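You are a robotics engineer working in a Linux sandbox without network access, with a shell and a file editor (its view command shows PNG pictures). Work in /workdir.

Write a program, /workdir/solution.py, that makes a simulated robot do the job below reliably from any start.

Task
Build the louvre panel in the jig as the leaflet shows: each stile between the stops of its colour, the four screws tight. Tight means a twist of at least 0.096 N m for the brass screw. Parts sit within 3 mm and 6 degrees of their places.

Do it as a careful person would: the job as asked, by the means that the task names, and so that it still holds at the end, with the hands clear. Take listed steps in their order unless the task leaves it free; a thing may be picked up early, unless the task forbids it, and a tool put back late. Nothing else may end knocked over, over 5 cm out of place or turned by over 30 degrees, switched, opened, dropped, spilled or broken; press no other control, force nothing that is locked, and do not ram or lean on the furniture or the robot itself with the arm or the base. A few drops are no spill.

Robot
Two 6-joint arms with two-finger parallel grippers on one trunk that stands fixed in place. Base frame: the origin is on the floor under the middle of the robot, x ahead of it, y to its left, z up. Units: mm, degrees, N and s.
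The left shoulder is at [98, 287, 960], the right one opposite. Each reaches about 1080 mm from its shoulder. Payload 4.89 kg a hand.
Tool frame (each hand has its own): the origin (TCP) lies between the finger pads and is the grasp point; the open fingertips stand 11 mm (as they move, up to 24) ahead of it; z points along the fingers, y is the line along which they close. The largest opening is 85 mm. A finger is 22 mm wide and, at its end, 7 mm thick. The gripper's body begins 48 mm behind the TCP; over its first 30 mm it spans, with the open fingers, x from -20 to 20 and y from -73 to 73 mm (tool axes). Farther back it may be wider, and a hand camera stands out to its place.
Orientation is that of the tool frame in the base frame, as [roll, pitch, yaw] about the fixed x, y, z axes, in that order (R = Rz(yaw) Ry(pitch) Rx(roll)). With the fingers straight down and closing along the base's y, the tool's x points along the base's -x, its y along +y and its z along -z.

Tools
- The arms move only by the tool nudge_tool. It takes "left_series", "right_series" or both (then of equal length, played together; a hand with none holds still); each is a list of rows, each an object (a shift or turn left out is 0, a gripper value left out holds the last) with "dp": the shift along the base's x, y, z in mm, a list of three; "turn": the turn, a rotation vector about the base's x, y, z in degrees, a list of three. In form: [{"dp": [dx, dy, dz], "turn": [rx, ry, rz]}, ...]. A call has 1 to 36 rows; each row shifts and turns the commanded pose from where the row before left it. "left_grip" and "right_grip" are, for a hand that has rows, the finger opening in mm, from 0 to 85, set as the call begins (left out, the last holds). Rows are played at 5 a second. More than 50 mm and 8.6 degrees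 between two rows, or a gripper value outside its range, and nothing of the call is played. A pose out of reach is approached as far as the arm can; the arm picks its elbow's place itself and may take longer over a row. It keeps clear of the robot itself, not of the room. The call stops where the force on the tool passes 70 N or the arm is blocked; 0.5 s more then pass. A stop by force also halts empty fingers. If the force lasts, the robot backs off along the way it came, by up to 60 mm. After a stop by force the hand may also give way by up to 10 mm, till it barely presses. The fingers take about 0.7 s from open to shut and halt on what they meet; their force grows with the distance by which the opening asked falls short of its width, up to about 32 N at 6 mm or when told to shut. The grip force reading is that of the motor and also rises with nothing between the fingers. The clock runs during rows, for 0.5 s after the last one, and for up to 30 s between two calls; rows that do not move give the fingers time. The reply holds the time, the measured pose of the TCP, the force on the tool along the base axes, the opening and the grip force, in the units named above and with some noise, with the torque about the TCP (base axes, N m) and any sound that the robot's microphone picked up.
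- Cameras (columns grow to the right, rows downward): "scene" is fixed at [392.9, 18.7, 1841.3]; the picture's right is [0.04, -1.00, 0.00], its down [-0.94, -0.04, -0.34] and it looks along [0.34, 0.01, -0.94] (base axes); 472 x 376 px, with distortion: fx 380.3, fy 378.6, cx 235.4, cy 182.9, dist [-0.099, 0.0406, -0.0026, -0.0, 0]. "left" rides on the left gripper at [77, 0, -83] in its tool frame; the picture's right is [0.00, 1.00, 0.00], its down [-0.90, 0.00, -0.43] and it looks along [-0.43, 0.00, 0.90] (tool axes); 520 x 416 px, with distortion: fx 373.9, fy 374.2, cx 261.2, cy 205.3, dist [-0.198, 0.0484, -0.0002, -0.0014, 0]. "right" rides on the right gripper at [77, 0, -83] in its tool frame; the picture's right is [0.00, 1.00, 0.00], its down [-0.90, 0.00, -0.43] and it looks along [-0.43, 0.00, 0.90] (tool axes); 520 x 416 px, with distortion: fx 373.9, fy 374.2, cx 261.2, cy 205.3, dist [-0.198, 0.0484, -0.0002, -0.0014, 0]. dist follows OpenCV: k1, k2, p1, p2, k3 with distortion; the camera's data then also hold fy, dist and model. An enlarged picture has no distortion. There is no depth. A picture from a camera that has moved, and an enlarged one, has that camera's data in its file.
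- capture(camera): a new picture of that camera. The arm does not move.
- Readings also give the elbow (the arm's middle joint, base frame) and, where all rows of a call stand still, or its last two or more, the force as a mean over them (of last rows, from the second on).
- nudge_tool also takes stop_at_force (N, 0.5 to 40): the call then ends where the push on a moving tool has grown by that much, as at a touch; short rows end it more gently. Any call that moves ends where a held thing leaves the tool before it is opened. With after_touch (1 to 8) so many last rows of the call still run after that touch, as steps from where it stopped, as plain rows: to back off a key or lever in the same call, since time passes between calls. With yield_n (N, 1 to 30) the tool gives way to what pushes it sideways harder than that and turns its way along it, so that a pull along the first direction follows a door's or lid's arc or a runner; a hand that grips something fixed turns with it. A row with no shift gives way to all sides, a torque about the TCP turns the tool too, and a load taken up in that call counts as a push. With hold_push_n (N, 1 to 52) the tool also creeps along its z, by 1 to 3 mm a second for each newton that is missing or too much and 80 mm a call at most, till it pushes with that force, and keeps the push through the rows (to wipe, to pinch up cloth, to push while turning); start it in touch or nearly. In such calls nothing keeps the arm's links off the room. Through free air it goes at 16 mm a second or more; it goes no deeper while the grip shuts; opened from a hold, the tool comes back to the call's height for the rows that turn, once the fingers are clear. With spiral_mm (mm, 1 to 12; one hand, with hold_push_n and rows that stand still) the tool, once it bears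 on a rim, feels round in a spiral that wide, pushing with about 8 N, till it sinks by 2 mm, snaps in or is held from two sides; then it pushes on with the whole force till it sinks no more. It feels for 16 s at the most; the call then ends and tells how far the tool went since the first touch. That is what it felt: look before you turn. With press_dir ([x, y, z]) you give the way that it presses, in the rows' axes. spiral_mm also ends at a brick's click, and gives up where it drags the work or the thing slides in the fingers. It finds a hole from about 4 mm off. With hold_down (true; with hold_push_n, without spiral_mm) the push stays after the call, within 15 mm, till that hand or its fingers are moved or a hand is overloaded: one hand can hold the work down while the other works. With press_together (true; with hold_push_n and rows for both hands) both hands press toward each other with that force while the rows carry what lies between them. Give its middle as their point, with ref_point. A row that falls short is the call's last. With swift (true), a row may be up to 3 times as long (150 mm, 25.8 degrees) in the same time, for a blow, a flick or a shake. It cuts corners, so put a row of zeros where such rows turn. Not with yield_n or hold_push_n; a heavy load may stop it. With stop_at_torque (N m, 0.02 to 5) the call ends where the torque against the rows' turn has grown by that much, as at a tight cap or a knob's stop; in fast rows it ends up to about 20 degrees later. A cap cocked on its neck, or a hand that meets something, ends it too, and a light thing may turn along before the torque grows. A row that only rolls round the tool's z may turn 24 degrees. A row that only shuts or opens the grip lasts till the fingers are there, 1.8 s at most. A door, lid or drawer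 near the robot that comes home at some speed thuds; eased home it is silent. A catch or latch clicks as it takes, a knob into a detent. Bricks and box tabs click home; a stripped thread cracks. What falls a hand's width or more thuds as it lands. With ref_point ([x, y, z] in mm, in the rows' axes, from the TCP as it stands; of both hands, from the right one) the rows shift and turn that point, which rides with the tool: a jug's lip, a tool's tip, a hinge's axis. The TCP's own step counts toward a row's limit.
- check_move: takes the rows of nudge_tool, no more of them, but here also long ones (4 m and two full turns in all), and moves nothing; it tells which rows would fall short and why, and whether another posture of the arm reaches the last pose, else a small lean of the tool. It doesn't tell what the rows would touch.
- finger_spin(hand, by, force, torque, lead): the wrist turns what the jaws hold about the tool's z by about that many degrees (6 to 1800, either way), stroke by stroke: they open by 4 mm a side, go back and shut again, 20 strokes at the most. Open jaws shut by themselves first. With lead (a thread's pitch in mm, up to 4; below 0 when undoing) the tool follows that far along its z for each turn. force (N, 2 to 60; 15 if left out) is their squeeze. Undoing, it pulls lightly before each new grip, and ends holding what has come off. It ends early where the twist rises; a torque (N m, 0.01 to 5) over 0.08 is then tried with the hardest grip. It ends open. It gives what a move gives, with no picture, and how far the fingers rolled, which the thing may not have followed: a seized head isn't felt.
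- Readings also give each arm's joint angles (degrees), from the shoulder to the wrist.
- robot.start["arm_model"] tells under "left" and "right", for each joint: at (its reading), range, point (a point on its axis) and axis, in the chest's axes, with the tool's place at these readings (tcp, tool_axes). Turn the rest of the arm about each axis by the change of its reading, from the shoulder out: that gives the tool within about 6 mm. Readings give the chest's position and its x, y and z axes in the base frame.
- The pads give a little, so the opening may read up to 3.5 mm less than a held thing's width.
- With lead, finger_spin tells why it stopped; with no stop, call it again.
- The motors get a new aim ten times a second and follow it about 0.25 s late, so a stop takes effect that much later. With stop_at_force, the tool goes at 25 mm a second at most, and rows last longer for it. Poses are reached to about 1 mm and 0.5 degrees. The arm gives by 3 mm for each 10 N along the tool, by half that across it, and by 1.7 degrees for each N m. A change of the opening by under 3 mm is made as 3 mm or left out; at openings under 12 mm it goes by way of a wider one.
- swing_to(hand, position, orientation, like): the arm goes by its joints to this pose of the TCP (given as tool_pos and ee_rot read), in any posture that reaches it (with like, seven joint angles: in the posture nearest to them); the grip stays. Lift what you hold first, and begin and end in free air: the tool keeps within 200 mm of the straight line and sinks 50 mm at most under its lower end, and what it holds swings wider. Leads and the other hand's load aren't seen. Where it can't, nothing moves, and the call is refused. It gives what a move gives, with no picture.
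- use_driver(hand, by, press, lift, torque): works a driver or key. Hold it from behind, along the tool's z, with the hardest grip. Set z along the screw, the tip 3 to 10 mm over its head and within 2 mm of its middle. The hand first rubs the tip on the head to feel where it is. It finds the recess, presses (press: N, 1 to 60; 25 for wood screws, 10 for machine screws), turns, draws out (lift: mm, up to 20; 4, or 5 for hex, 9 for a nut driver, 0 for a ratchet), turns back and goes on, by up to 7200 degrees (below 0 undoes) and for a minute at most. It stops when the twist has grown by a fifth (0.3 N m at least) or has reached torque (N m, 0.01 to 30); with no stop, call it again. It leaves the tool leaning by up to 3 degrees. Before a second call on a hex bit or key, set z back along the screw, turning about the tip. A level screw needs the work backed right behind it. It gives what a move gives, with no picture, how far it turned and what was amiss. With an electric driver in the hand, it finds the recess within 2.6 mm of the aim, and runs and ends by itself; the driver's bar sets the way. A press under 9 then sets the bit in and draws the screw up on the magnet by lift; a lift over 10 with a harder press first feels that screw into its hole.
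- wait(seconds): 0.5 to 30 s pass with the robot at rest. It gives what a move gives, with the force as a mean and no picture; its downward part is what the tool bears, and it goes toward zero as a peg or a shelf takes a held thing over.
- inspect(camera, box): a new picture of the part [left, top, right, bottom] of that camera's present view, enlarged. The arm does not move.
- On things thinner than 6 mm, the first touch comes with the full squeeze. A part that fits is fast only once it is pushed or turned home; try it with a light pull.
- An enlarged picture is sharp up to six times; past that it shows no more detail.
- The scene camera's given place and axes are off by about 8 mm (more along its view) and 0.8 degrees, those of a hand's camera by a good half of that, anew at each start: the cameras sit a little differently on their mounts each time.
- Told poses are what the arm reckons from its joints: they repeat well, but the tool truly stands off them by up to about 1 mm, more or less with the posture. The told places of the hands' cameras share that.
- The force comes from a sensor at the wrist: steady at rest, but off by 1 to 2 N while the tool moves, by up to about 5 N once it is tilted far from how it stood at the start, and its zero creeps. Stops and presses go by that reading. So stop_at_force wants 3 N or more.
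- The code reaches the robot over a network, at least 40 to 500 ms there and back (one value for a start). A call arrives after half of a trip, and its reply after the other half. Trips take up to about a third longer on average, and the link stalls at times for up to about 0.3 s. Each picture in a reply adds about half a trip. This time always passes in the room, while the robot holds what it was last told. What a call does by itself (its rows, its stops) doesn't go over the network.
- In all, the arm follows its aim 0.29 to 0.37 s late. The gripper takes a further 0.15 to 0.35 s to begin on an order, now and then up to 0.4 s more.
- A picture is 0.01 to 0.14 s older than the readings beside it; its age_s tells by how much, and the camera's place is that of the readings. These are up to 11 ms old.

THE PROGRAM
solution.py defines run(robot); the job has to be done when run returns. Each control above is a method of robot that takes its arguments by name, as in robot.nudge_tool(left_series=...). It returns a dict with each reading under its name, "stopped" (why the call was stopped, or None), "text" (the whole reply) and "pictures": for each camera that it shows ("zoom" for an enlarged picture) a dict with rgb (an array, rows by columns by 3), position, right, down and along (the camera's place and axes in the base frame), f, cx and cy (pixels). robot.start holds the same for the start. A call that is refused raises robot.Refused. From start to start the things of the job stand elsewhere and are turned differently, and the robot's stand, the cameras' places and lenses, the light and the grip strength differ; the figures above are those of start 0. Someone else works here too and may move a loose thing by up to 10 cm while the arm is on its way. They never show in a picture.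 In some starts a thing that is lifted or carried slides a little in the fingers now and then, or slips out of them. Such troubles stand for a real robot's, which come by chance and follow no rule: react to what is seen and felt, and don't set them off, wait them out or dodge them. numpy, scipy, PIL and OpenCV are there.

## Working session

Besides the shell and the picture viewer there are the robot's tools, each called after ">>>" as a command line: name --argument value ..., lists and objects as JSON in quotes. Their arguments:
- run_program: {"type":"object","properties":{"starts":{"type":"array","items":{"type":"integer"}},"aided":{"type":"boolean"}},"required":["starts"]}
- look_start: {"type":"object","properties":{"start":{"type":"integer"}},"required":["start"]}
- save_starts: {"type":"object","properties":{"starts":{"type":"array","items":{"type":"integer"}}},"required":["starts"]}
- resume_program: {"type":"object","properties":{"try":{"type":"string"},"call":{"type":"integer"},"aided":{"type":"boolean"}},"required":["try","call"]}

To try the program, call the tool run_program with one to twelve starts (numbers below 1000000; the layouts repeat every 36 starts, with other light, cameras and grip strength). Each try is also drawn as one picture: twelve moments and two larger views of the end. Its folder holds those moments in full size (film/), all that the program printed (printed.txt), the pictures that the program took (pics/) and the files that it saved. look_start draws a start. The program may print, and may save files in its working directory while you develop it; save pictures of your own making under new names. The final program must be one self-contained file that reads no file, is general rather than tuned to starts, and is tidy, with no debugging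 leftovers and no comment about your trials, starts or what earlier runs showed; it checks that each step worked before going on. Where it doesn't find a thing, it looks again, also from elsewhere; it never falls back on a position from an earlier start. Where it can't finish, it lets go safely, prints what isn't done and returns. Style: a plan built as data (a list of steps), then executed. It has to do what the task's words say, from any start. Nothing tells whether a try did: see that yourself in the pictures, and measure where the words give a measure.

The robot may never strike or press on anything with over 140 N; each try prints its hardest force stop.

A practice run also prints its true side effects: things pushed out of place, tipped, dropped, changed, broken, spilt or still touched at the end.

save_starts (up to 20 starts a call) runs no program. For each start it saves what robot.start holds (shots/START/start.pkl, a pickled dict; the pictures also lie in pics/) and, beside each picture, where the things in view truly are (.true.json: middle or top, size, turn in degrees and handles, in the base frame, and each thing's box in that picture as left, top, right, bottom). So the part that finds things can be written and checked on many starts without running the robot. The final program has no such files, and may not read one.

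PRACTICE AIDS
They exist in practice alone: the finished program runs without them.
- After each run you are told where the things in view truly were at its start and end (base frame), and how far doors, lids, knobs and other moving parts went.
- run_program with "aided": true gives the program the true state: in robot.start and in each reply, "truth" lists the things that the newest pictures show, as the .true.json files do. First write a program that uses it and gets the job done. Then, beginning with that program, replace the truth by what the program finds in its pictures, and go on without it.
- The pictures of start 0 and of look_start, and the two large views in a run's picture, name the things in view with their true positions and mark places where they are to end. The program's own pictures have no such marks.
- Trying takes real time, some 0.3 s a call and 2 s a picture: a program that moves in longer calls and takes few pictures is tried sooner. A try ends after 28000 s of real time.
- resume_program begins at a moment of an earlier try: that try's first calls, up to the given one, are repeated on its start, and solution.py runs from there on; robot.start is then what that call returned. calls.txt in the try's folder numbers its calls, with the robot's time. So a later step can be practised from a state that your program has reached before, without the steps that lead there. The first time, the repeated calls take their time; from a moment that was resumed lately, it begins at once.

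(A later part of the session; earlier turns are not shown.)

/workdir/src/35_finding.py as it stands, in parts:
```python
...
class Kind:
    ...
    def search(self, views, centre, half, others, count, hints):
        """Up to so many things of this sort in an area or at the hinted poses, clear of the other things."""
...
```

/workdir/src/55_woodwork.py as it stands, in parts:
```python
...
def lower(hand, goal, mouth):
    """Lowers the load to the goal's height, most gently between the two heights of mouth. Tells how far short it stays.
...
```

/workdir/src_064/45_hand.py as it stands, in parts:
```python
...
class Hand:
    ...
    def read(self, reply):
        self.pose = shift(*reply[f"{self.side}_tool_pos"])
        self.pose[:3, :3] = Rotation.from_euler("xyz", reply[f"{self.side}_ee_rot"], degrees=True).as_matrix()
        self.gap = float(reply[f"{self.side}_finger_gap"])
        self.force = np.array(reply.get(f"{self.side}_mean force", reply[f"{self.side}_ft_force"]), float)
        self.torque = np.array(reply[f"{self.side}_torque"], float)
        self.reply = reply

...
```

```bash
cd /workdir && wc -l src/* && cat mk.sh r.sh
```

```text
    16 src/00_head.py
    90 src/10_geometry.py
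   237 src/20_shapes.py
   231 src/30_vision.py
   252 src/35_finding.py
   109 src/40_arms.py
   282 src/45_hand.py
   182 src/50_shop.py
   402 src/55_woodwork.py
   170 src/60_slats.py
   372 src/70_screws.py
   183 src/80_driver.py
    71 src/90_plan.py
  2597 total
#!/bin/sh
# usage: mk.sh [dev files]; with no argument builds the final program (lines ending in "# dev" dropped)
cd /workdir
if [ $# -eq 0 ]; then cat src/*.py | grep -v '# dev$' > solution.py; else cat src/*.py devlib.py "$@" > solution.py; fi
python3 -c "import ast;ast.parse(open('/workdir/solution.py').read())"
#!/bin/sh
# r.sh RUN STEP [extra python]: dev build that resumes RUN before plan step STEP; prints the call number. r.sh - : full dev build
cd /workdir
if [ "$1" = "-" ]; then echo "$2" > /tmp/t.py; else
f=$(ls /workdir/runs/$1*/ck_$(printf %02d $2).pkl | tail -1)
printf "RESUME=('$f',$2)\n$3\n" > /tmp/t.py
python3 -c "import pickle;print('$f',pickle.load(open('$f','rb'))['calls'])"; fi
./mk.sh /tmp/t.py
```

```bash
cd /workdir && cat src/80_driver*
```

```text
# ---------------------------------------------------------------- the electric driver
# It runs while it is pushed onto a screw, until its clutch clicks. The left hand holds it at a slant, to reach the far screws.

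AIM_OFFSETS = [(0, 0, 0), (0, 0, 0), (1, 0, 0), (-1, 0, 0), (0, 1, 0), (0, -1, 0)]  # try by try
BLOCK_SLACK = (3, 3, 0, 0, 0, 2)


def driver_seats(shop, name):
    """The driver's poses with its tip on a screw's head."""
    head = apply(shop.world.poses[name], (0, 0, 12))
    return facing(head, head[2] + BIT, range(0, 360, 15))


def pick_driver(shop):
    hand, world = shop.left, shop.world
    if shop.tries or not {"driver", "tool block"} <= set(world.poses):
        shop.survey_supplies()
    if not {"driver", "tool block"} <= set(world.poses):
        raise Trouble("the electric driver and its block are not to be seen")
    T = world.poses["driver"]
    view = hand.look_at(apply(T, (0, 0, -30)), 200, heading("left", T[:3, 3]), 35)
    keep("pre driver", view, T=T)  # dev
    if not world.refit("driver", [view], (4, 4, 1, 0.5, 0.5, 4)):
        raise Trouble("the electric driver is not where it was")
    world.refit("tool block", [view], BLOCK_SLACK)
    shop.driver_yaw = yaw_of(T) + (yaw_of(world.poses["tool block"]) - yaw_of(T) + 45) % 90 - 45
    options = [(abs(lean - 46) / 4 + flip % 180 / 45, 42.0, turn(z=flip) @ shift(z=-24) @ turn(y=-lean) @ FINGERS_DOWN)
               for flip in range(0, 360, 90) for lean in (42, 46, 50, 54)]
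    seats = [above(seat, 2) for seat in driver_seats(shop, SCREWS[0])]
    take(hand, "driver", choose_grasp(hand, "driver", options, seats, 50.0), (2, 2, 1.5, 0.6, 0.6, 2), 50.0)
    hand.line(above(hand.aim, 36), 12)


def check_driver(shop):
    """The left camera sees the driver's body but not its tip, so as a rule only a large slide is taken from its view."""
    hand = shop.left
    load, across = hand.load, np.abs(hand.load[1][1, :2])  # the driver is held fast along this direction, and free to swing about it
    check_load(hand, hand.look(), (*(4 - 3 * across), 6, *(1 + 7 * across), 1))
    x, y, z = apply(inverse(load[1]) @ hand.load[1], (0, 0, -BIT))
    if np.hypot(x, y) < 12 and abs(z + BIT) < 3.5 and shop.tries % 3 < 2:
        hand.load = load


def find_tip(views, guess):
    """The fit of the bit's end. Its edges mirror what is behind them, so it also has to stand out from what lies either side."""
    def contrast(view, T):
        across = unit(np.cross(T[:3, 2], T[:3, 3] - view.pose[:3, 3]))
        spots = apply(T, [(0, 0, z) for z in range(6, 61, 2)])[:, None] + np.outer([-4.6, -1.6, 0, 1.6, 4.6], across)
        colours = view.sample(view.project(spots))
        return np.sqrt(np.linalg.norm(colours[:, 1:4, None] - colours[:, None, ::4], axis=3).min(2)).mean()

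    fits = [Fit(TIP, guess @ shift(x, y), views, (4, 4, 3, 1, 1, 0)) for x, y in itertools.product(range(-14, 15, 7), repeat=2)]
    return max(fits, key=lambda fit: fit.share * np.prod([contrast(view, fit.pose) for view in views]) / (30 + distance(guess, fit.pose)[0]))


def sight_screw(shop, name):
    """The way from the bit's tip to the screw's head, as the right camera sees the two from two sides.

    This also shows how far the driver has swung in the fingers."""
    left, world = shop.left, shop.world
    screw, guess = world.poses[name], left.pose @ left.load[1] @ shift(z=-BIT)
    views = [shop.right.look_at(apply(screw, (0, 0, 22)), 200, yaw, 50, (0, -15, 15)) for yaw in (25, 95)]
    [keep("sight", view, T=guess @ shift(z=BIT), screw=screw) for view in views]  # dev
    tip = find_tip(views, guess)
    guesses = [screw, *(above(screw, z - screw[2, 3]) for z in np.linspace(DRIVEN, STARTED, 4) if shop.tries)]
    head = max((Fit(SCREW, T, views, (2.5, 2.5, 2.5, 1, 1, 0), world.things(skip=(name,))) for T in guesses), key=lambda fit: fit.score)
    note("sight", tip.share, (inverse(guess) @ tip.pose)[:3, 3], tip.spread, head.share, difference(screw, head.pose)[0])  # dev
    if min(tip.share, head.share) < 0.5:
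        raise Trouble("the bit and the screw are not to be seen")
    if abs(head.pose[2, 3] - screw[2, 3]) > 2:
        screw[2, 3] = np.clip(head.pose[2, 3], DRIVEN, STARTED)
    thought, seen = apply(inverse(left.pose), [guess[:3, 3], tip.pose[:3, 3] + difference(head.pose, screw)[0]])
    left.load = DRIVER, moved(np.eye(4), dr=np.degrees(np.cross(unit(thought), unit(seen)))) @ left.load[1]
    return apply(head.pose, (0, 0, 12)) - tip.pose[:3, 3]


def aim_driver(shop, name):
    """Brings the bit over a screw and sights it. Tells the hand's pose that sets the tip on the screw's head."""
    hand, seats = shop.left, driver_seats(shop, name)
    seats.sort(key=lambda T: (T @ inverse(hand.load[1]))[:3, 2] @ (shoulder("left") - T[:3, 3]))  # the straightest wrist first
    seat = seats[best_seat(hand, [above(seat, 2) for seat in seats], 20.0)]
    hand.travel(above(seat, 22) @ inverse(hand.load[1]))
    check_driver(shop)
    hand.settle(above(seat, 16) @ inverse(hand.load[1]))
    return moved(hand.pose, sight_screw(shop, name))


def hold_bead(shop, name):
    """Sets the right hand's shut fingertips on the bead, beside a screw and the driver."""
    hand = shop.right
    x, y, _ = apply(inverse(hand.jig), shop.world.poses[name][:3, 3])
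    options = [(abs(apart - 60) / 10 + abs(lean - 40) / 8 + abs(yaw - 90) / 15,
                hand.jig @ flat(90 * np.sign(x), y - apart, 44, yaw) @ turn(z=flip) @ grasp_pose(0, 0, 0, tilt, 0))
               for apart in (50, 80) if y - apart > -128 for lean in (24, 32, 40, 50, 60) for yaw in range(30, 121, 15)
               for flip, tilt in ((0, lean), (180, -lean))]
    costs, poses = (np.array(part) for part in zip(*options))
    room = hand.room(shift(z=25) @ poses, 0.0)
    costs += hand.price(shift(z=6) @ poses, 0.0, rise=20.0) + np.maximum(22 - room, 0) + NO_WAY * (room < 8)
    note("hold", costs.min(), room[costs.argmin()], poses[costs.argmin()])  # dev
    if costs.min() < NO_WAY:
        hand.travel(above(poses[costs.argmin()], 20), 0.0)
        if not hand.slide((0, 0, -16), 5.0):
            hand.slide((0, 0, -9), 4.0, 1.0)
        hand.line(above(hand.aim, -1))
        note("holding", hand.force, np.r_[difference(poses[costs.argmin()], hand.pose)])  # dev


def withdraw(shop, name, idle):
    """Draws the bit out. It clings to the screw, so the twist is taken off it and the other hand holds the work down."""
    hand = shop.left
    try:
        hold_bead(shop, name)
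    finally:
        hand.rest()
        for _ in range(3):
            twist = hand.torque[2] - idle
            note("twist", twist, hand.force, hand.torque, hand.pose)  # dev
            if abs(twist) < 0.08:
                break
            hand.play([moved(hand.aim, dr=(0, 0, np.round(9 * twist) / 2))] * 2)
        hand.line(above(hand.aim, 14), 2)
        hand.line(above(hand.aim, 18), 9)
        hand.aim = hand.pose
        note("out", hand.force, hand.pose, hand.reply["right_ft_force"])  # dev
    shop.right.line(above(shop.right.aim, 20), 10)
    shop.park(shop.right)


def tighten(shop, name):
    hand, world = shop.left, shop.world
    shop.park(shop.right)
    if hand.held != "driver":
        pick_driver(shop)
    goal = moved(aim_driver(shop, name), AIM_OFFSETS[shop.tries % len(AIM_OFFSETS)])
    hand.line(above(goal, 6), 6)
    hand.settle(above(goal, 6))
    hand.slide((0, 0, -10), 4.0, 1.0)
    idle, clicked = hand.torque[2], False
    for push in (13, 18):
        height = np.inf
        while height - hand.pose[2, 3] > 0.5 and not clicked and abs(hand.torque[2] - idle) < 0.3:
            height = hand.pose[2, 3]
            hand.play([hand.aim] * 15, hold_push_n=push, press_dir=[0, 0, -1])
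            clicked = "click" in str(hand.reply.get("heard"))
            note("drive", push, hand.force, hand.torque - (0, 0, idle), np.r_[difference(goal, hand.pose)], hand.gap)  # dev
    tight = clicked or abs(hand.torque[2] - idle) > 0.15
    sunk = apply(hand.pose @ hand.load[1], (0, 0, -BIT))[2] - 10
    world.poses[name][2, 3] = np.clip(sunk, DRIVEN, STARTED)
    note("SUNK", name, tight, sunk)  # dev
    withdraw(shop, name, idle)
    if not tight or sunk > DRIVEN + 3:
        raise Trouble("the screw has not been driven home")


def put_driver_back(shop):
    hand, world = shop.left, shop.world
    if hand.held != "driver":
        return
    if shop.tries:
        spot = apply(world.poses["tool block"], (0, 0, 70))
        if not world.refit("tool block", [hand.look_at(spot, 280, heading("left", spot), 45)], BLOCK_SLACK):
            raise Trouble("the tool block is not where it was")
    if shop.tries % 2:
        aim_driver(shop, SCREWS[-1])
    shop.park(shop.right)
    home = flat(*apply(world.poses["tool block"], (HOLDER, 0, 6.5 + BIT)), shop.driver_yaw)
    hand.travel(above(home, 85) @ inverse(hand.load[1]))
    check_driver(shop)
    for dx, dy in WIDE_SEARCH:
        goal = home @ shift(3 * dx, 3 * dy) @ inverse(hand.load[1])
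        hand.settle(above(goal, 72))
        hand.slide((0, 0, -18), 5.0, 1.0)
        for _ in range(4):  # once in the socket, the bit may rub
            if 3 < hand.pose[2, 3] - goal[2, 3] < 60:
                hand.slide((0, 0, goal[2, 3] + 1 - hand.pose[2, 3]), 10.0, 2.0)
        short = hand.pose[2, 3] - goal[2, 3]
        note("BACK", dx, dy, hand.force, hand.torque, np.r_[difference(goal, hand.pose)])  # dev
        if short < 6:
            return leave(hand, 70.0)
        hand.line(above(hand.aim, 72 - short), 10)
    raise Trouble("the driver does not go into its place")
```

```bash
cd /workdir && cat src/45_hand.py
```

```text
# ---------------------------------------------------------------- a hand and its camera

NO_WAY = 100.0  # the price of a pose that the hand cannot take


class Trouble(Exception):
    """Something did not go as planned; the step looks again and tries anew."""


class NoWay(Trouble):
    """A hand finds no free way to a pose, and so has not moved."""


class Hand:
    def __init__(self, robot, side, world):
        self.robot, self.side, self.world = robot, side, world
        self.other = None
        self.mount = np.eye(4)  # how far the camera is off its told place
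        self.tint = np.ones(3)  # the gains that take out its colour cast
        self.jig = None  # the jig's pose as this hand sees it
        self.held = None  # the name of what the hand holds
        self.load = None  # its shape, and its pose in the tool frame
        self.random = np.random.default_rng(0)
        self.read(robot.start)
        self.aim = self.pose  # the commanded pose

    def read(self, reply):
        self.pose = shift(*reply[f"{self.side}_tool_pos"])
        self.pose[:3, :3] = Rotation.from_euler("xyz", reply[f"{self.side}_ee_rot"], degrees=True).as_matrix()
        self.gap = float(reply[f"{self.side}_finger_gap"])
        self.force = np.array(reply.get(f"{self.side}_mean force", reply[f"{self.side}_ft_force"]), float)
        self.torque = np.array(reply[f"{self.side}_torque"], float)
        self.reply = reply

    # ---- moving

    def play(self, poses, grip=None, **options):
        """Runs through these poses, one a row. Tells whether a force stopped it."""
        for first in range(0, len(poses), 36):
            rows = []
            for T in poses[first:first + 36]:
                dp, dr = difference(self.aim, T)
                rows.append({"dp": dp.tolist(), "turn": dr.tolist()})
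                self.aim = T
            if grip is not None:
                options[f"{self.side}_grip"] = float(grip)
            self.read(self.robot.nudge_tool(**{f"{self.side}_series": rows}, **options))
            stopped = self.reply["stopped"]
            if stopped or "hold_push_n" in options or distance(self.aim, self.pose)[0] > 12:
                self.aim = self.pose
            [note("LEANT", key, self.pose) for key in self.reply if "leant" in key]  # dev
            if "left the tool" in str(stopped):
                self.rest(1.0)
            self.mind_load()
            if stopped:
                return True
        return False

    def line(self, goal, step=30.0, **options):
        return self.play(between(self.aim, goal, step, 6.0), **options)

    def feel(self, goal, force, step=4.0, **options):
        """Goes slowly toward the goal. Tells whether it met something."""
        return self.line(goal, step, stop_at_force=force, **options)

    def rest(self, seconds=0.5):
        self.read(self.robot.wait(seconds=seconds))
        self.mind_load()

    def mind_load(self):
        """Raises Trouble if the fingers have shut on nothing where they held something."""
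        if self.held and self.gap < 2.5:
            name, self.world.lost[self.held] = self.held, self.pose @ self.load[1]
            self.held = self.load = None
            raise Trouble(f"the {name} has slipped out of the {self.side} hand")

    def grip(self, opening):
        self.play([self.aim] * 3, opening)

    def release(self, opening):
        self.grip(opening)
        self.held = self.load = None

    def settle(self, goal):
        """The arm takes aims in steps of 1 mm and 0.5 degrees. Goes to the step nearest to the goal."""
        for _ in range(3):
            dp, dr = difference(self.pose, goal)
            dp, dr = np.round(dp) * (np.abs(dp) > 0.62), np.round(2 * dr) / 2 * (np.abs(dr) > 0.32)
            if not dp.any() and not dr.any():
                break
            if self.line(moved(self.aim, dp, dr), 5):
                raise Trouble(f"the {self.side} hand met something")

    def slide(self, dp, force, step=4.0):
        """Goes slowly by whole millimetres. Tells whether it met something."""
        return self.feel(moved(self.aim, np.round(dp)), force, step)

    # ---- planning

    def balls(self, joints, gap, load):
        poses, arm = arm_at(self.side, joints)
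        hand = hand_balls(gap)
        if load is not None:
            hand = np.vstack([hand, np.c_[apply(load[1], load[0].skin), np.zeros(len(load[0].skin))]])
        return (spread_out(poses, hand[:, :3]), hand[:, 3]), (arm, ARM_RADII)

    def room_at(self, joints, gap=None, load=None, skip=(), floor=0.0):
        """The least gap to anything at each set of joint angles; far below zero if out of reach."""
        room, gap = np.full(len(joints), -99.0), self.gap if gap is None else gap
        rows = np.all((joints > JOINT_LOW) & (joints < joint_high(gap)), 1)
        if not rows.any():
            return room
        things = self.world.things(skip)
        if self.other.load and not {"other hand", "other load"} & set(skip):
            things.append((self.other.load[0], self.other.pose @ self.other.load[1]))
        groups = self.balls(joints[rows], gap, load)
        room[rows] = np.min([gaps_to(points, radii, things, floor) for points, radii in groups], 0)
        if "other hand" not in skip:
            theirs = self.other.balls(joints_for(self.other.side, self.other.pose), self.other.gap, None)
            for (points, radii), (spots, sizes) in itertools.product(groups, theirs):
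                big, large = radii > 10, sizes > 10
                apart = np.linalg.norm(points[:, big, None] - spots[:, None, large], axis=3)
                room[rows] = np.minimum(room[rows], (apart - radii[big, None] - sizes[large]).min((1, 2)) - 5)
        return room

    def room(self, poses, gap=None, load=None, skip=(), floor=0.0):
        return self.room_at(joints_for(self.side, poses), gap, load, skip, floor)

    def price(self, poses, gap, skip=(), rise=60.0, floor=0.0):
        """What speaks against each pose: little room at it or above it, or an arm at full stretch."""
        skip = (*skip, "other hand")
        room = np.minimum(*(self.room(shift(z=z) @ poses, gap, None, skip, floor) for z in (0, rise)))
        stretch = np.maximum(25 - joints_for(self.side, poses)[:, 2], 0) / 4
        return stretch + 4 * np.clip(2 - room, 0, 3) + 0.3 * np.clip(8 - room, 0, 6) + NO_WAY * (room < -0.5)

    def route(self, goal, gap):
        """Joint angles along a free way to the goal. If need be, trees of waypoints grow from both ends until they meet."""
        start, end = joints_for(self.side, [self.aim, goal])
        start = np.clip(start, JOINT_LOW + 0.1, joint_high(gap) - 0.1)
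        ends, margin = self.room_at(np.array([start, end]), gap, self.load), 14.0

        def straight(a, b):
            return np.linspace(a, b, int(sweep_of(b - a)) + 2)

        def advance(a, b):
            """The last spot that keeps the margin on the straight way from a to b; b itself if all of them do."""
            way = straight(a, b)
            need = np.min([room - 1 + 1.5 * sweep_of(way - spot) for spot, room in zip((start, end), ends)], 0)
            blocked = self.room_at(way, gap, self.load) < np.minimum(need, margin)
            return way[max(blocked.argmax() - 2, 0)] if blocked.any() else b

        def shortened(stops):
            skip = next((k for k in range(len(stops) - 1, 1, -1) if advance(stops[0], stops[k]) is stops[k]), 1)
            way = straight(stops[0], stops[skip])
            return way if skip == len(stops) - 1 else np.vstack([way, shortened(stops[skip:])])

        if advance(start, end) is end:
            return straight(start, end)
        trees = [[start]], [[end]]
        for attempt in range(300 if ends[1] > -3 else 0):
            wild, margin = min(1.0, attempt / 60), 14.0 if attempt < 120 else 8.0
            share = self.random.choice([0.0, 0.5, 1.0, self.random.random()])
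            base = arm_at(self.side, start + share * (end - start))[0][0]
            lift = [-self.random.uniform(0, 30 + 220 * wild), self.random.normal(0, 90 * wild),
                    self.random.uniform(20, 70 + 130 * wild)]
            via = joints_for(self.side, moved(base, lift, self.random.normal(0, 12 * wild, 3)))[0]
            for tree in trees:
                branch = min(tree, key=lambda stops: sweep_of(via - stops[-1]) + 4 * len(stops))
                tree.append([*branch, advance(branch[-1], via)])
            ahead, behind = trees[0][-1], trees[1][-1][::-1]
            if advance(ahead[-1], behind[0]) is behind[0]:
                return shortened(ahead + behind)
        raise NoWay(f"no free way for the {self.side} hand")

    def travel(self, goal, grip=None):
        """Goes to the goal by a free way, easing in and out."""
        if distance(self.aim, self.pose)[0] > 2.5:
            self.aim = self.pose
        if grip is not None and grip < self.gap - 3:
            self.grip(grip)
        gap = self.gap if grip is None else grip
        if max(distance(self.aim, goal)) < 0.1 and abs(gap - self.gap) < 3:
            return
        start, joints = self.aim, self.route(goal, gap)
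        poses = arm_at(self.side, joints)[0]
        step, angle = (32.0, 6.0) if self.load else (42.0, 7.5)
        moves = np.array([distance(a, b) for a, b in zip(poses, poses[1:])]) / [step, angle]
        narrow = self.room_at(joints[1:], gap, self.load) < 13
        run = np.r_[0, np.cumsum(moves.max(1) * (1 + narrow) + 1e-6)]
        speeds = np.r_[0.35, 0.7, np.ones(max(0, int(np.ceil(run[-1] - 2.1)))), 0.7, 0.35]
        marks = np.cumsum(speeds) * run[-1] / speeds.sum()
        rows = arm_at(self.side, np.stack([np.interp(marks, run, q) for q in joints.T], 1))[0]
        rows = between(self.aim, rows[0], 45, 8) + list(rows[1:-1]) + [goal]
        if self.play(rows, grip) or distance(self.pose, goal)[0] > 5:
            reached = np.argmin([sum(distance(self.pose, T)) for T in rows])
            self.aim, back = self.pose, [start, *rows][reached::-1][:4]
            self.play(between(self.aim, back[0], 30, 6) + back[1:])
            raise Trouble(f"the {self.side} hand was held up on its way")

    def travel_to_any(self, goals, grip=None):
        """Goes to the first of these poses that a free way leads to."""
        for goal in goals:
            with contextlib.suppress(NoWay):
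                return self.travel(goal, grip)
        raise NoWay(f"the {self.side} hand finds no place to go to")

    # ---- looking

    def view(self, picture):
        view = View(picture, self.gap, self.mount, self.tint)
        if self.load:
            view.blinds.append((self.load[0], view.tool @ self.load[1]))
        return view

    def look(self):
        self.rest()
        return self.view(self.robot.capture(camera=self.side)["pictures"][self.side])

    def lookouts(self, target, far, yaw, tilt, turns):
        """Free tool poses that put the target in the picture's clear part, those nearest the wish first."""
        options, clear = [], unit([0.42 if self.load else 0.0, -0.08, 1])
        for dy, dt, scale in itertools.product(turns, (0, 8, 16, 26, 36, 46, -12, -24, -36), (1.0, 0.85, 1.2, 1.5)):
            camera = turn(z=yaw + dy) @ turn(y=25.48 - tilt - dt) @ FINGERS_DOWN @ LENS
            camera[:3, 3] = target - camera[:3, :3] @ clear * far * scale
            cost = abs((dy + 90) % 180 - 90) / 3 + abs(yaw + dy) / 30 + abs(dt) + 60 * abs(scale - 1)
            options.append((cost + 40 * (dt < 0) + 25 * (dt > 40 or scale > 1.3), camera @ inverse(LENS)))
        poses = np.array([T for _, T in sorted(options, key=lambda option: option[0])])
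        return poses[self.room(poses, 85.0, self.load) > 14]

    def look_at(self, target, far, yaw=0.0, tilt=20.0, turns=(0, -20, 20, -40, 40), grip=85.0, patch=()):
        """A view of the target, in which nothing known hides those points of the patch round it that show from above."""
        points, things = np.reshape(patch, (-1, 3)) + target, self.world.things()
        points = points[~hidden(np.add(target, (0, 0, 1e4)), points, things, 0.0)]
        poses = (T for T in self.lookouts(np.asarray(target, float), far, yaw, tilt, turns)
                 if not hidden((T @ LENS)[:3, 3], points, things, 0.0).any())
        self.travel_to_any(itertools.islice(poses, 0, 25, 5), None if self.load else grip)
        return self.look()


class World:
    """Where the things are, as far as is known."""

    def __init__(self):
        self.shapes, self.poses = {}, {}
        self.lost = {}  # where things were last seen that have fallen or are not found
        self.snags = []  # the tool poses at which a thing could not be taken
        self.put("bench", Shape([], [[(560, 1500), (-900, 900), (BENCH - 50, BENCH)]]), np.eye(4))

    def put(self, name, shape, T):
        self.shapes[name], self.poses[name] = shape, T

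    def drop(self, name):
        self.poses.pop(name, None)

    def refit(self, name, views, slack):
        """Brings a thing's pose up to date. Tells whether it is still about where it was."""
        shape = self.shapes[name]
        fit = Fit(shape, self.poses[name], views, slack, self.things(skip=(name,)))
        note("refit", name, fit.share, fit.support, fit.pose, np.r_[difference(self.poses[name], fit.pose)])  # dev
        brass = shape is SCREW and fit.share > 0.3 and brassiness(views[0], fit.pose, 0) > 0.6  # in dim light, a screw's edges fade
        if not brass and (fit.share < 0.55 or (fit.share < 0.8 and fit.support < 0.35)):
            return False
        self.poses[name] = fit.pose
        for floor in (BENCH, PLATE):
            z = floor - shape.low[:, 2].min()
            if abs(fit.pose[2, 3] - z) < 2.5 and tilt_of(fit.pose) < 1.0 and shape.size[2] > 12:
                self.poses[name] = flat(*fit.pose[:2, 3], z, yaw_of(fit.pose))
        return True

    def qualms(self, poses):
        """What speaks against each tool pose for being like one that has failed."""
        offs = [inverse(snag) @ poses for snag in self.snags]
        return sum(8 * (np.linalg.norm(off[:, :3, 3], axis=1) < 15) * (1 + (np.trace(off, 0, 1, 2) > 3.95)) for off in offs)

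    def things(self, skip=()):
        return [(self.shapes[name], T) for name, T in self.poses.items() if name not in skip]

    def on_bench(self):
        """The things whose true shapes are known."""
        return self.things(skip=("bench", "leaflet", "wall", "tools"))
```

```bash
cd /workdir && ls runs | tail -14; ls runs/064_start320 | grep -v '^v\|^ck' | head; sed -n 1,5p runs/064_start320/calls.txt | cut -c1-300; grep -c . runs/064_start320/replies.txt; cat devlib.py
```

```text
063_start316
063_start317
064_start318
064_start319
064_start320
064_start321
064_start322
064_start323
064_start324
064_start325
064_start326
064_start327
064_start344
064_start348
calls.txt
film
film.png
pics
printed.txt
replies.txt
solution.py
1 1.7 s nudge_tool
2 4.6 s nudge_tool
3 5.9 s wait
4 6.3 s capture
5 9.8 s nudge_tool
650


import pickle,time,traceback,os
np.set_printoptions(precision=2,suppress=True,linewidth=200)
CALLS=[0];CLOCK=[0];LOG=[]
class Spy:
    def __init__(s,r): s._r=r;s.start=r.start;s.Refused=r.Refused;s.truth=r.start.get('truth')
    def __getattr__(s,n):
        f=getattr(s._r,n)
        def g(**k):
            r=f(**k);CALLS[0]+=1;CLOCK[0]=r.get('clock',CLOCK[0])
            if r.get('truth'): s.truth=r['truth']
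            if n=='nudge_tool': open('replies.txt','a').write('[%d] %s | %s\n'%(CALLS[0],{a:(len(b) if 'series' in a else b) for a,b in k.items()},str(r.get('text')).replace('\n',' ; ')))
            for key in r:
                if 'sound' in key or 'heard' in key: note('SOUND',r[key])
            if r.get('stopped') and 'stop_at_force' not in k: note('STOP',n,r['stopped'])
            return r
        return g
SPY=[]
def note(*a):
    if a[0]=='TROUBLE': SPY[0].capture(camera='scene')
    print('[%d %.0f]'%(CALLS[0],CLOCK[0]),*[pp(x) for x in a])
def pp(x):
    if isinstance(x,np.ndarray) and x.shape==(4,4): return '<%s r%s>'%(x[:3,3].round(1),Rotation.from_matrix(x[:3,:3]).as_euler('xyz',degrees=True).round(1))
    if isinstance(x,(float,np.floating)): return '%.2f'%x
    return x
def keep(tag,view,**k):
    v=View.__new__(View);v.__dict__.update(view.__dict__);v.rgb=np.clip(view.rgb,0,255).astype(np.uint8);v.smooth=None
    v.blinds=[(s.__dict__,T) for s,T in view.blinds]
    pickle.dump((v.__dict__,k),open('v%04d_%s_%d.pkl'%(CALLS[0],tag.replace(' ','_'),len(LOG)),'wb'));LOG.append(0)
def named(s):
    for k,v in [*globals().items(),*(('STILE["%s"]'%k,v) for k,v in STILE.items())]:
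        if v is s: return k
    return s.__dict__
def unnamed(v):
    if isinstance(v,str): return eval(v)
    s=Shape.__new__(Shape);s.__dict__.update(v);return s
def checkpoint(job,tag):
    d=dict(calls=CALLS[0],poses=job.world.poses,lost=job.world.lost,shapes={k:named(v) for k,v in job.world.shapes.items()},
        hands={h.side:dict(mount=h.mount,tint=h.tint,aim=h.aim,jig=h.jig,held=h.held,pose=h.pose,gap=h.gap,load=h.load and (named(h.load[0]),h.load[1])) for h in(job.left,job.right)},
        job={k:v for k,v in job.__dict__.items() if k not in('robot','world','left','right')})
    pickle.dump(d,open('ck_%s.pkl'%tag,'wb'))
def restore(job,path):
    d=pickle.load(open(path,'rb'));CALLS[0]=d['calls'];job.world.poses=d['poses'];job.world.lost=d.get('lost',{});job.jig_cleared=True
    for k,v in d['shapes'].items(): job.world.shapes[k]=unnamed(v)
    for h in(job.left,job.right):
        h.__dict__.update(d['hands'][h.side])
        if h.load: h.load=unnamed(h.load[0]),h.load[1]
    job.__dict__.update(d['job'])
def run(robot):
    SPY.append(Spy(robot));shop=Shop(SPY[0]);first=0;t0=time.process_time()
    global LAST
    if RESUMES:
        _,path,first,LAST=min(RESUMES,key=lambda r:abs(r[0]-robot.start['clock']));restore(shop,path);note('resumed',path)
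    if RESUME: restore(shop,RESUME[0]);first=RESUME[1]
    try:
        for number,step in list(enumerate(PLAN))[first:LAST]:
            if number in SKIP: continue
            STEP[0]=number;ok=attempt(shop,*step)
            if not ok:
                note('FAILED',number,step[0])
                if not GO_ON or number<5 or shop.left.held or shop.right.held: break
                shop.world.drop(step[2] if len(step)>2 else '')
            shop.right.rest();checkpoint(shop,'%02d'%(number+1));note('DONE',number,step[0],'tries',shop.tries,'cpu',time.process_time()-t0)
        else: note('ALL DONE')
    except Exception: traceback.print_exc(file=__import__('sys').stdout)
    print(' '*3000)
STEP=[0];DROPS={};RNG=np.random.default_rng(1)
_play=Hand.play
def chaos_play(self,poses,grip=None,**k):
    "dev only: lets the load fall during a travel. DROPS: step -> list of (travel count with load, share of the way)"
    todo=DROPS.get(STEP[0])
    if todo and self.held and not k and sys._getframe(1).f_code.co_name=='travel' and len(poses)>3:
        n,share=todo[0]
        if n>0: todo[0]=(n-1,share)
        else:
            todo.pop(0);c=max(2,int(len(poses)*share));held=self.held
            if c>2: _play(self,poses[:c-2])
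            self.held=None;_play(self,poses[c-2:c+1],self.gap+16);note('CHAOS drop',held,self.pose@self.load[1]);_play(self,[self.aim]*2);_play(self,[self.aim]*5,0);self.held=held
            self.mind_load();return True
    return _play(self,poses,grip,**k)
Hand.play=chaos_play
import sys
RESUMES=();RESUME=None;LAST=99;SKIP=();GO_ON=False
```

```bash
cd /workdir && python3 - <<'E'
import re,glob
for d in sorted(glob.glob('runs/06[34]_*')):
    L=open(d+'/replies.txt').read().split('\n')
    out=[]
    for i,l in enumerate(L):
        if 'hold_push_n' in l and 'press_dir' in l and "'left_series': 15" in l and 'hold_push_n' not in L[i-1]:
            z=lambda s: float(re.search(r'left_tool_pos: \[[^,]*,[^,]*, ([^\]]*)\]',s).group(1))
            out.append('%s%.1f/%.1f'%('T' if 'stopped' in L[i-1].lower() or 'touch' in L[i-1] else '-',z(L[i-2])-z(L[i-1]),z(L[i-2])-z(l)))
    print(d[5:],*out)
E
grep -m1 -B1 "'hold_push_n': 13" runs/064_start320/replies.txt | cut -c1-700
```

```text
063_start301 T4.0/12.0 -7.9/16.0 -9.3/17.8 T7.7/15.7
063_start305 T7.7/13.5 -8.6/15.1 T7.9/14.4 T8.4/15.0
063_start307 T6.9/16.5 -8.5/17.2 T8.2/18.4 T8.4/17.8
063_start308
063_start309 T7.2/15.3 T7.7/14.9 T8.4/16.3 T7.7/15.9
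063_start310 T3.6/12.1 T7.0/14.1 -8.3/16.0 T7.5/14.0 -8.9/16.1
063_start312
063_start313 T8.5/14.5 T6.1/12.4 -7.9/15.2 T7.9/13.9
063_start314 T8.1/16.1 T4.9/13.2 T7.7/16.5 T6.9/14.8
063_start315 T7.4/14.9 T7.0/14.5 T7.7/15.4 T7.3/14.8
063_start316 T7.9/17.5 T8.0/18.2 T7.1/17.7 -8.8/19.2
063_start317 T7.9/14.7 -8.7/16.0 T8.1/15.0 T9.3/16.6
064_start318 T5.9/10.9 T7.5/12.4 T7.9/13.6 -8.6/14.4
064_start319 -7.2/13.8 T8.0/13.3 T7.6/13.3 -8.2/14.4
064_start320 T7.2/12.9 T7.0/13.3 -10.3/17.9 T3.9/10.3 T7.7/13.5
064_start321
064_start322 T6.4/13.2 T7.3/12.6 T7.4/13.2 T7.1/13.9
064_start323 T7.2/14.4 -8.8/17.2 T7.1/15.2 -9.0/16.4
064_start324 T8.4/16.8 T8.0/15.0 T8.1/16.6 -8.9/17.4
064_start325 -8.6/19.5 T6.6/17.0 T7.0/17.7 T7.9/18.6
064_start326 T7.9/14.4 T7.6/13.4 T8.2/14.6 -9.1/15.9
064_start327 T7.7/13.7 T7.3/13.5 -8.4/14.2 T8.7/14.3
064_start344 T6.4/10.4 T7.4/10.4 T8.2/12.0 T7.6/11.9
064_start348 T6.5/14.5 T7.5/14.6 T8.1/15.7 T7.6/13.9
[897] {'left_series': 10, 'stop_at_force': 4.0} | clock: 1899.7 ; left_tool_pos: [873.7, -19.2, 1006.4] ; left_ee_rot: [179.9, 45.9, 151.9] ; left_ft_force: [2.9, -0.9, -0.3] ; left_torque: [0.09, 0.46, -0.03] ; left_finger_gap: 42.1 ; left_gripper_force: 34.4 ; left_joint angles: [18.2, 46.2, 0.0, 66.4, 158.0, 82.9, -7.0] ; left_elbow: [349.1, 318.1, 1254.2] ; right_tool_pos: [877.5, -71.6, 910.9] ; right_ee_rot: [180.0, 32.3, -85.4] ; right_ft_force: [-1.3, 3.5, -0.9] ; right_torque: [-0.33, -0.17, -0.06] ; right_finger_gap: 85.0 ; right_gripper_force: 0.1 ; right_joint angles: [5.8, 58.0, 0.0, 42.4, 101.1, 57.7, -88.6] ; right_elbow: [417.9, -376.0, 1185.0] ; left joints allow a turn abou
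[898] {'left_series': 15, 'hold_push_n': 13, 'press_dir': [0, 0, -1]} | clock: 1903.7 ; left_tool_pos: [873.1, -19.3, 1000.7] ; left_ee_rot: [179.9, 46.1, 151.8] ; left_ft_force: [0.7, -0.1, 10.5] ; left_mean force: [2.38, -0.72, 7.65] ; left_torque: [0.29, 0.78, 0.02] ; left_finger_gap: 42.1 ; left_gripper_force: 35.2 ; left_joint angles: [18.2, 46.5, 0.0, 66.9, 159.1, 82.9, -7.0] ; left_elbow: [351.0, 317.0, 1253.0] ; right_tool_pos: [877.3, -71.5, 911.2] ; right_ee_rot: [180.0, 32.3, -85.4] ; right_ft_force: [-1.4, 3.6, -0.8] ; right_mean force: [-1.39, 3.64, -0.97] ; right_torque: [-0.33, -0.17, -0.06] ; right_finger_gap: 85.0 ; right_gripper_force: 0.2 ; right_joint angles: [5.8, 58.0, 
```

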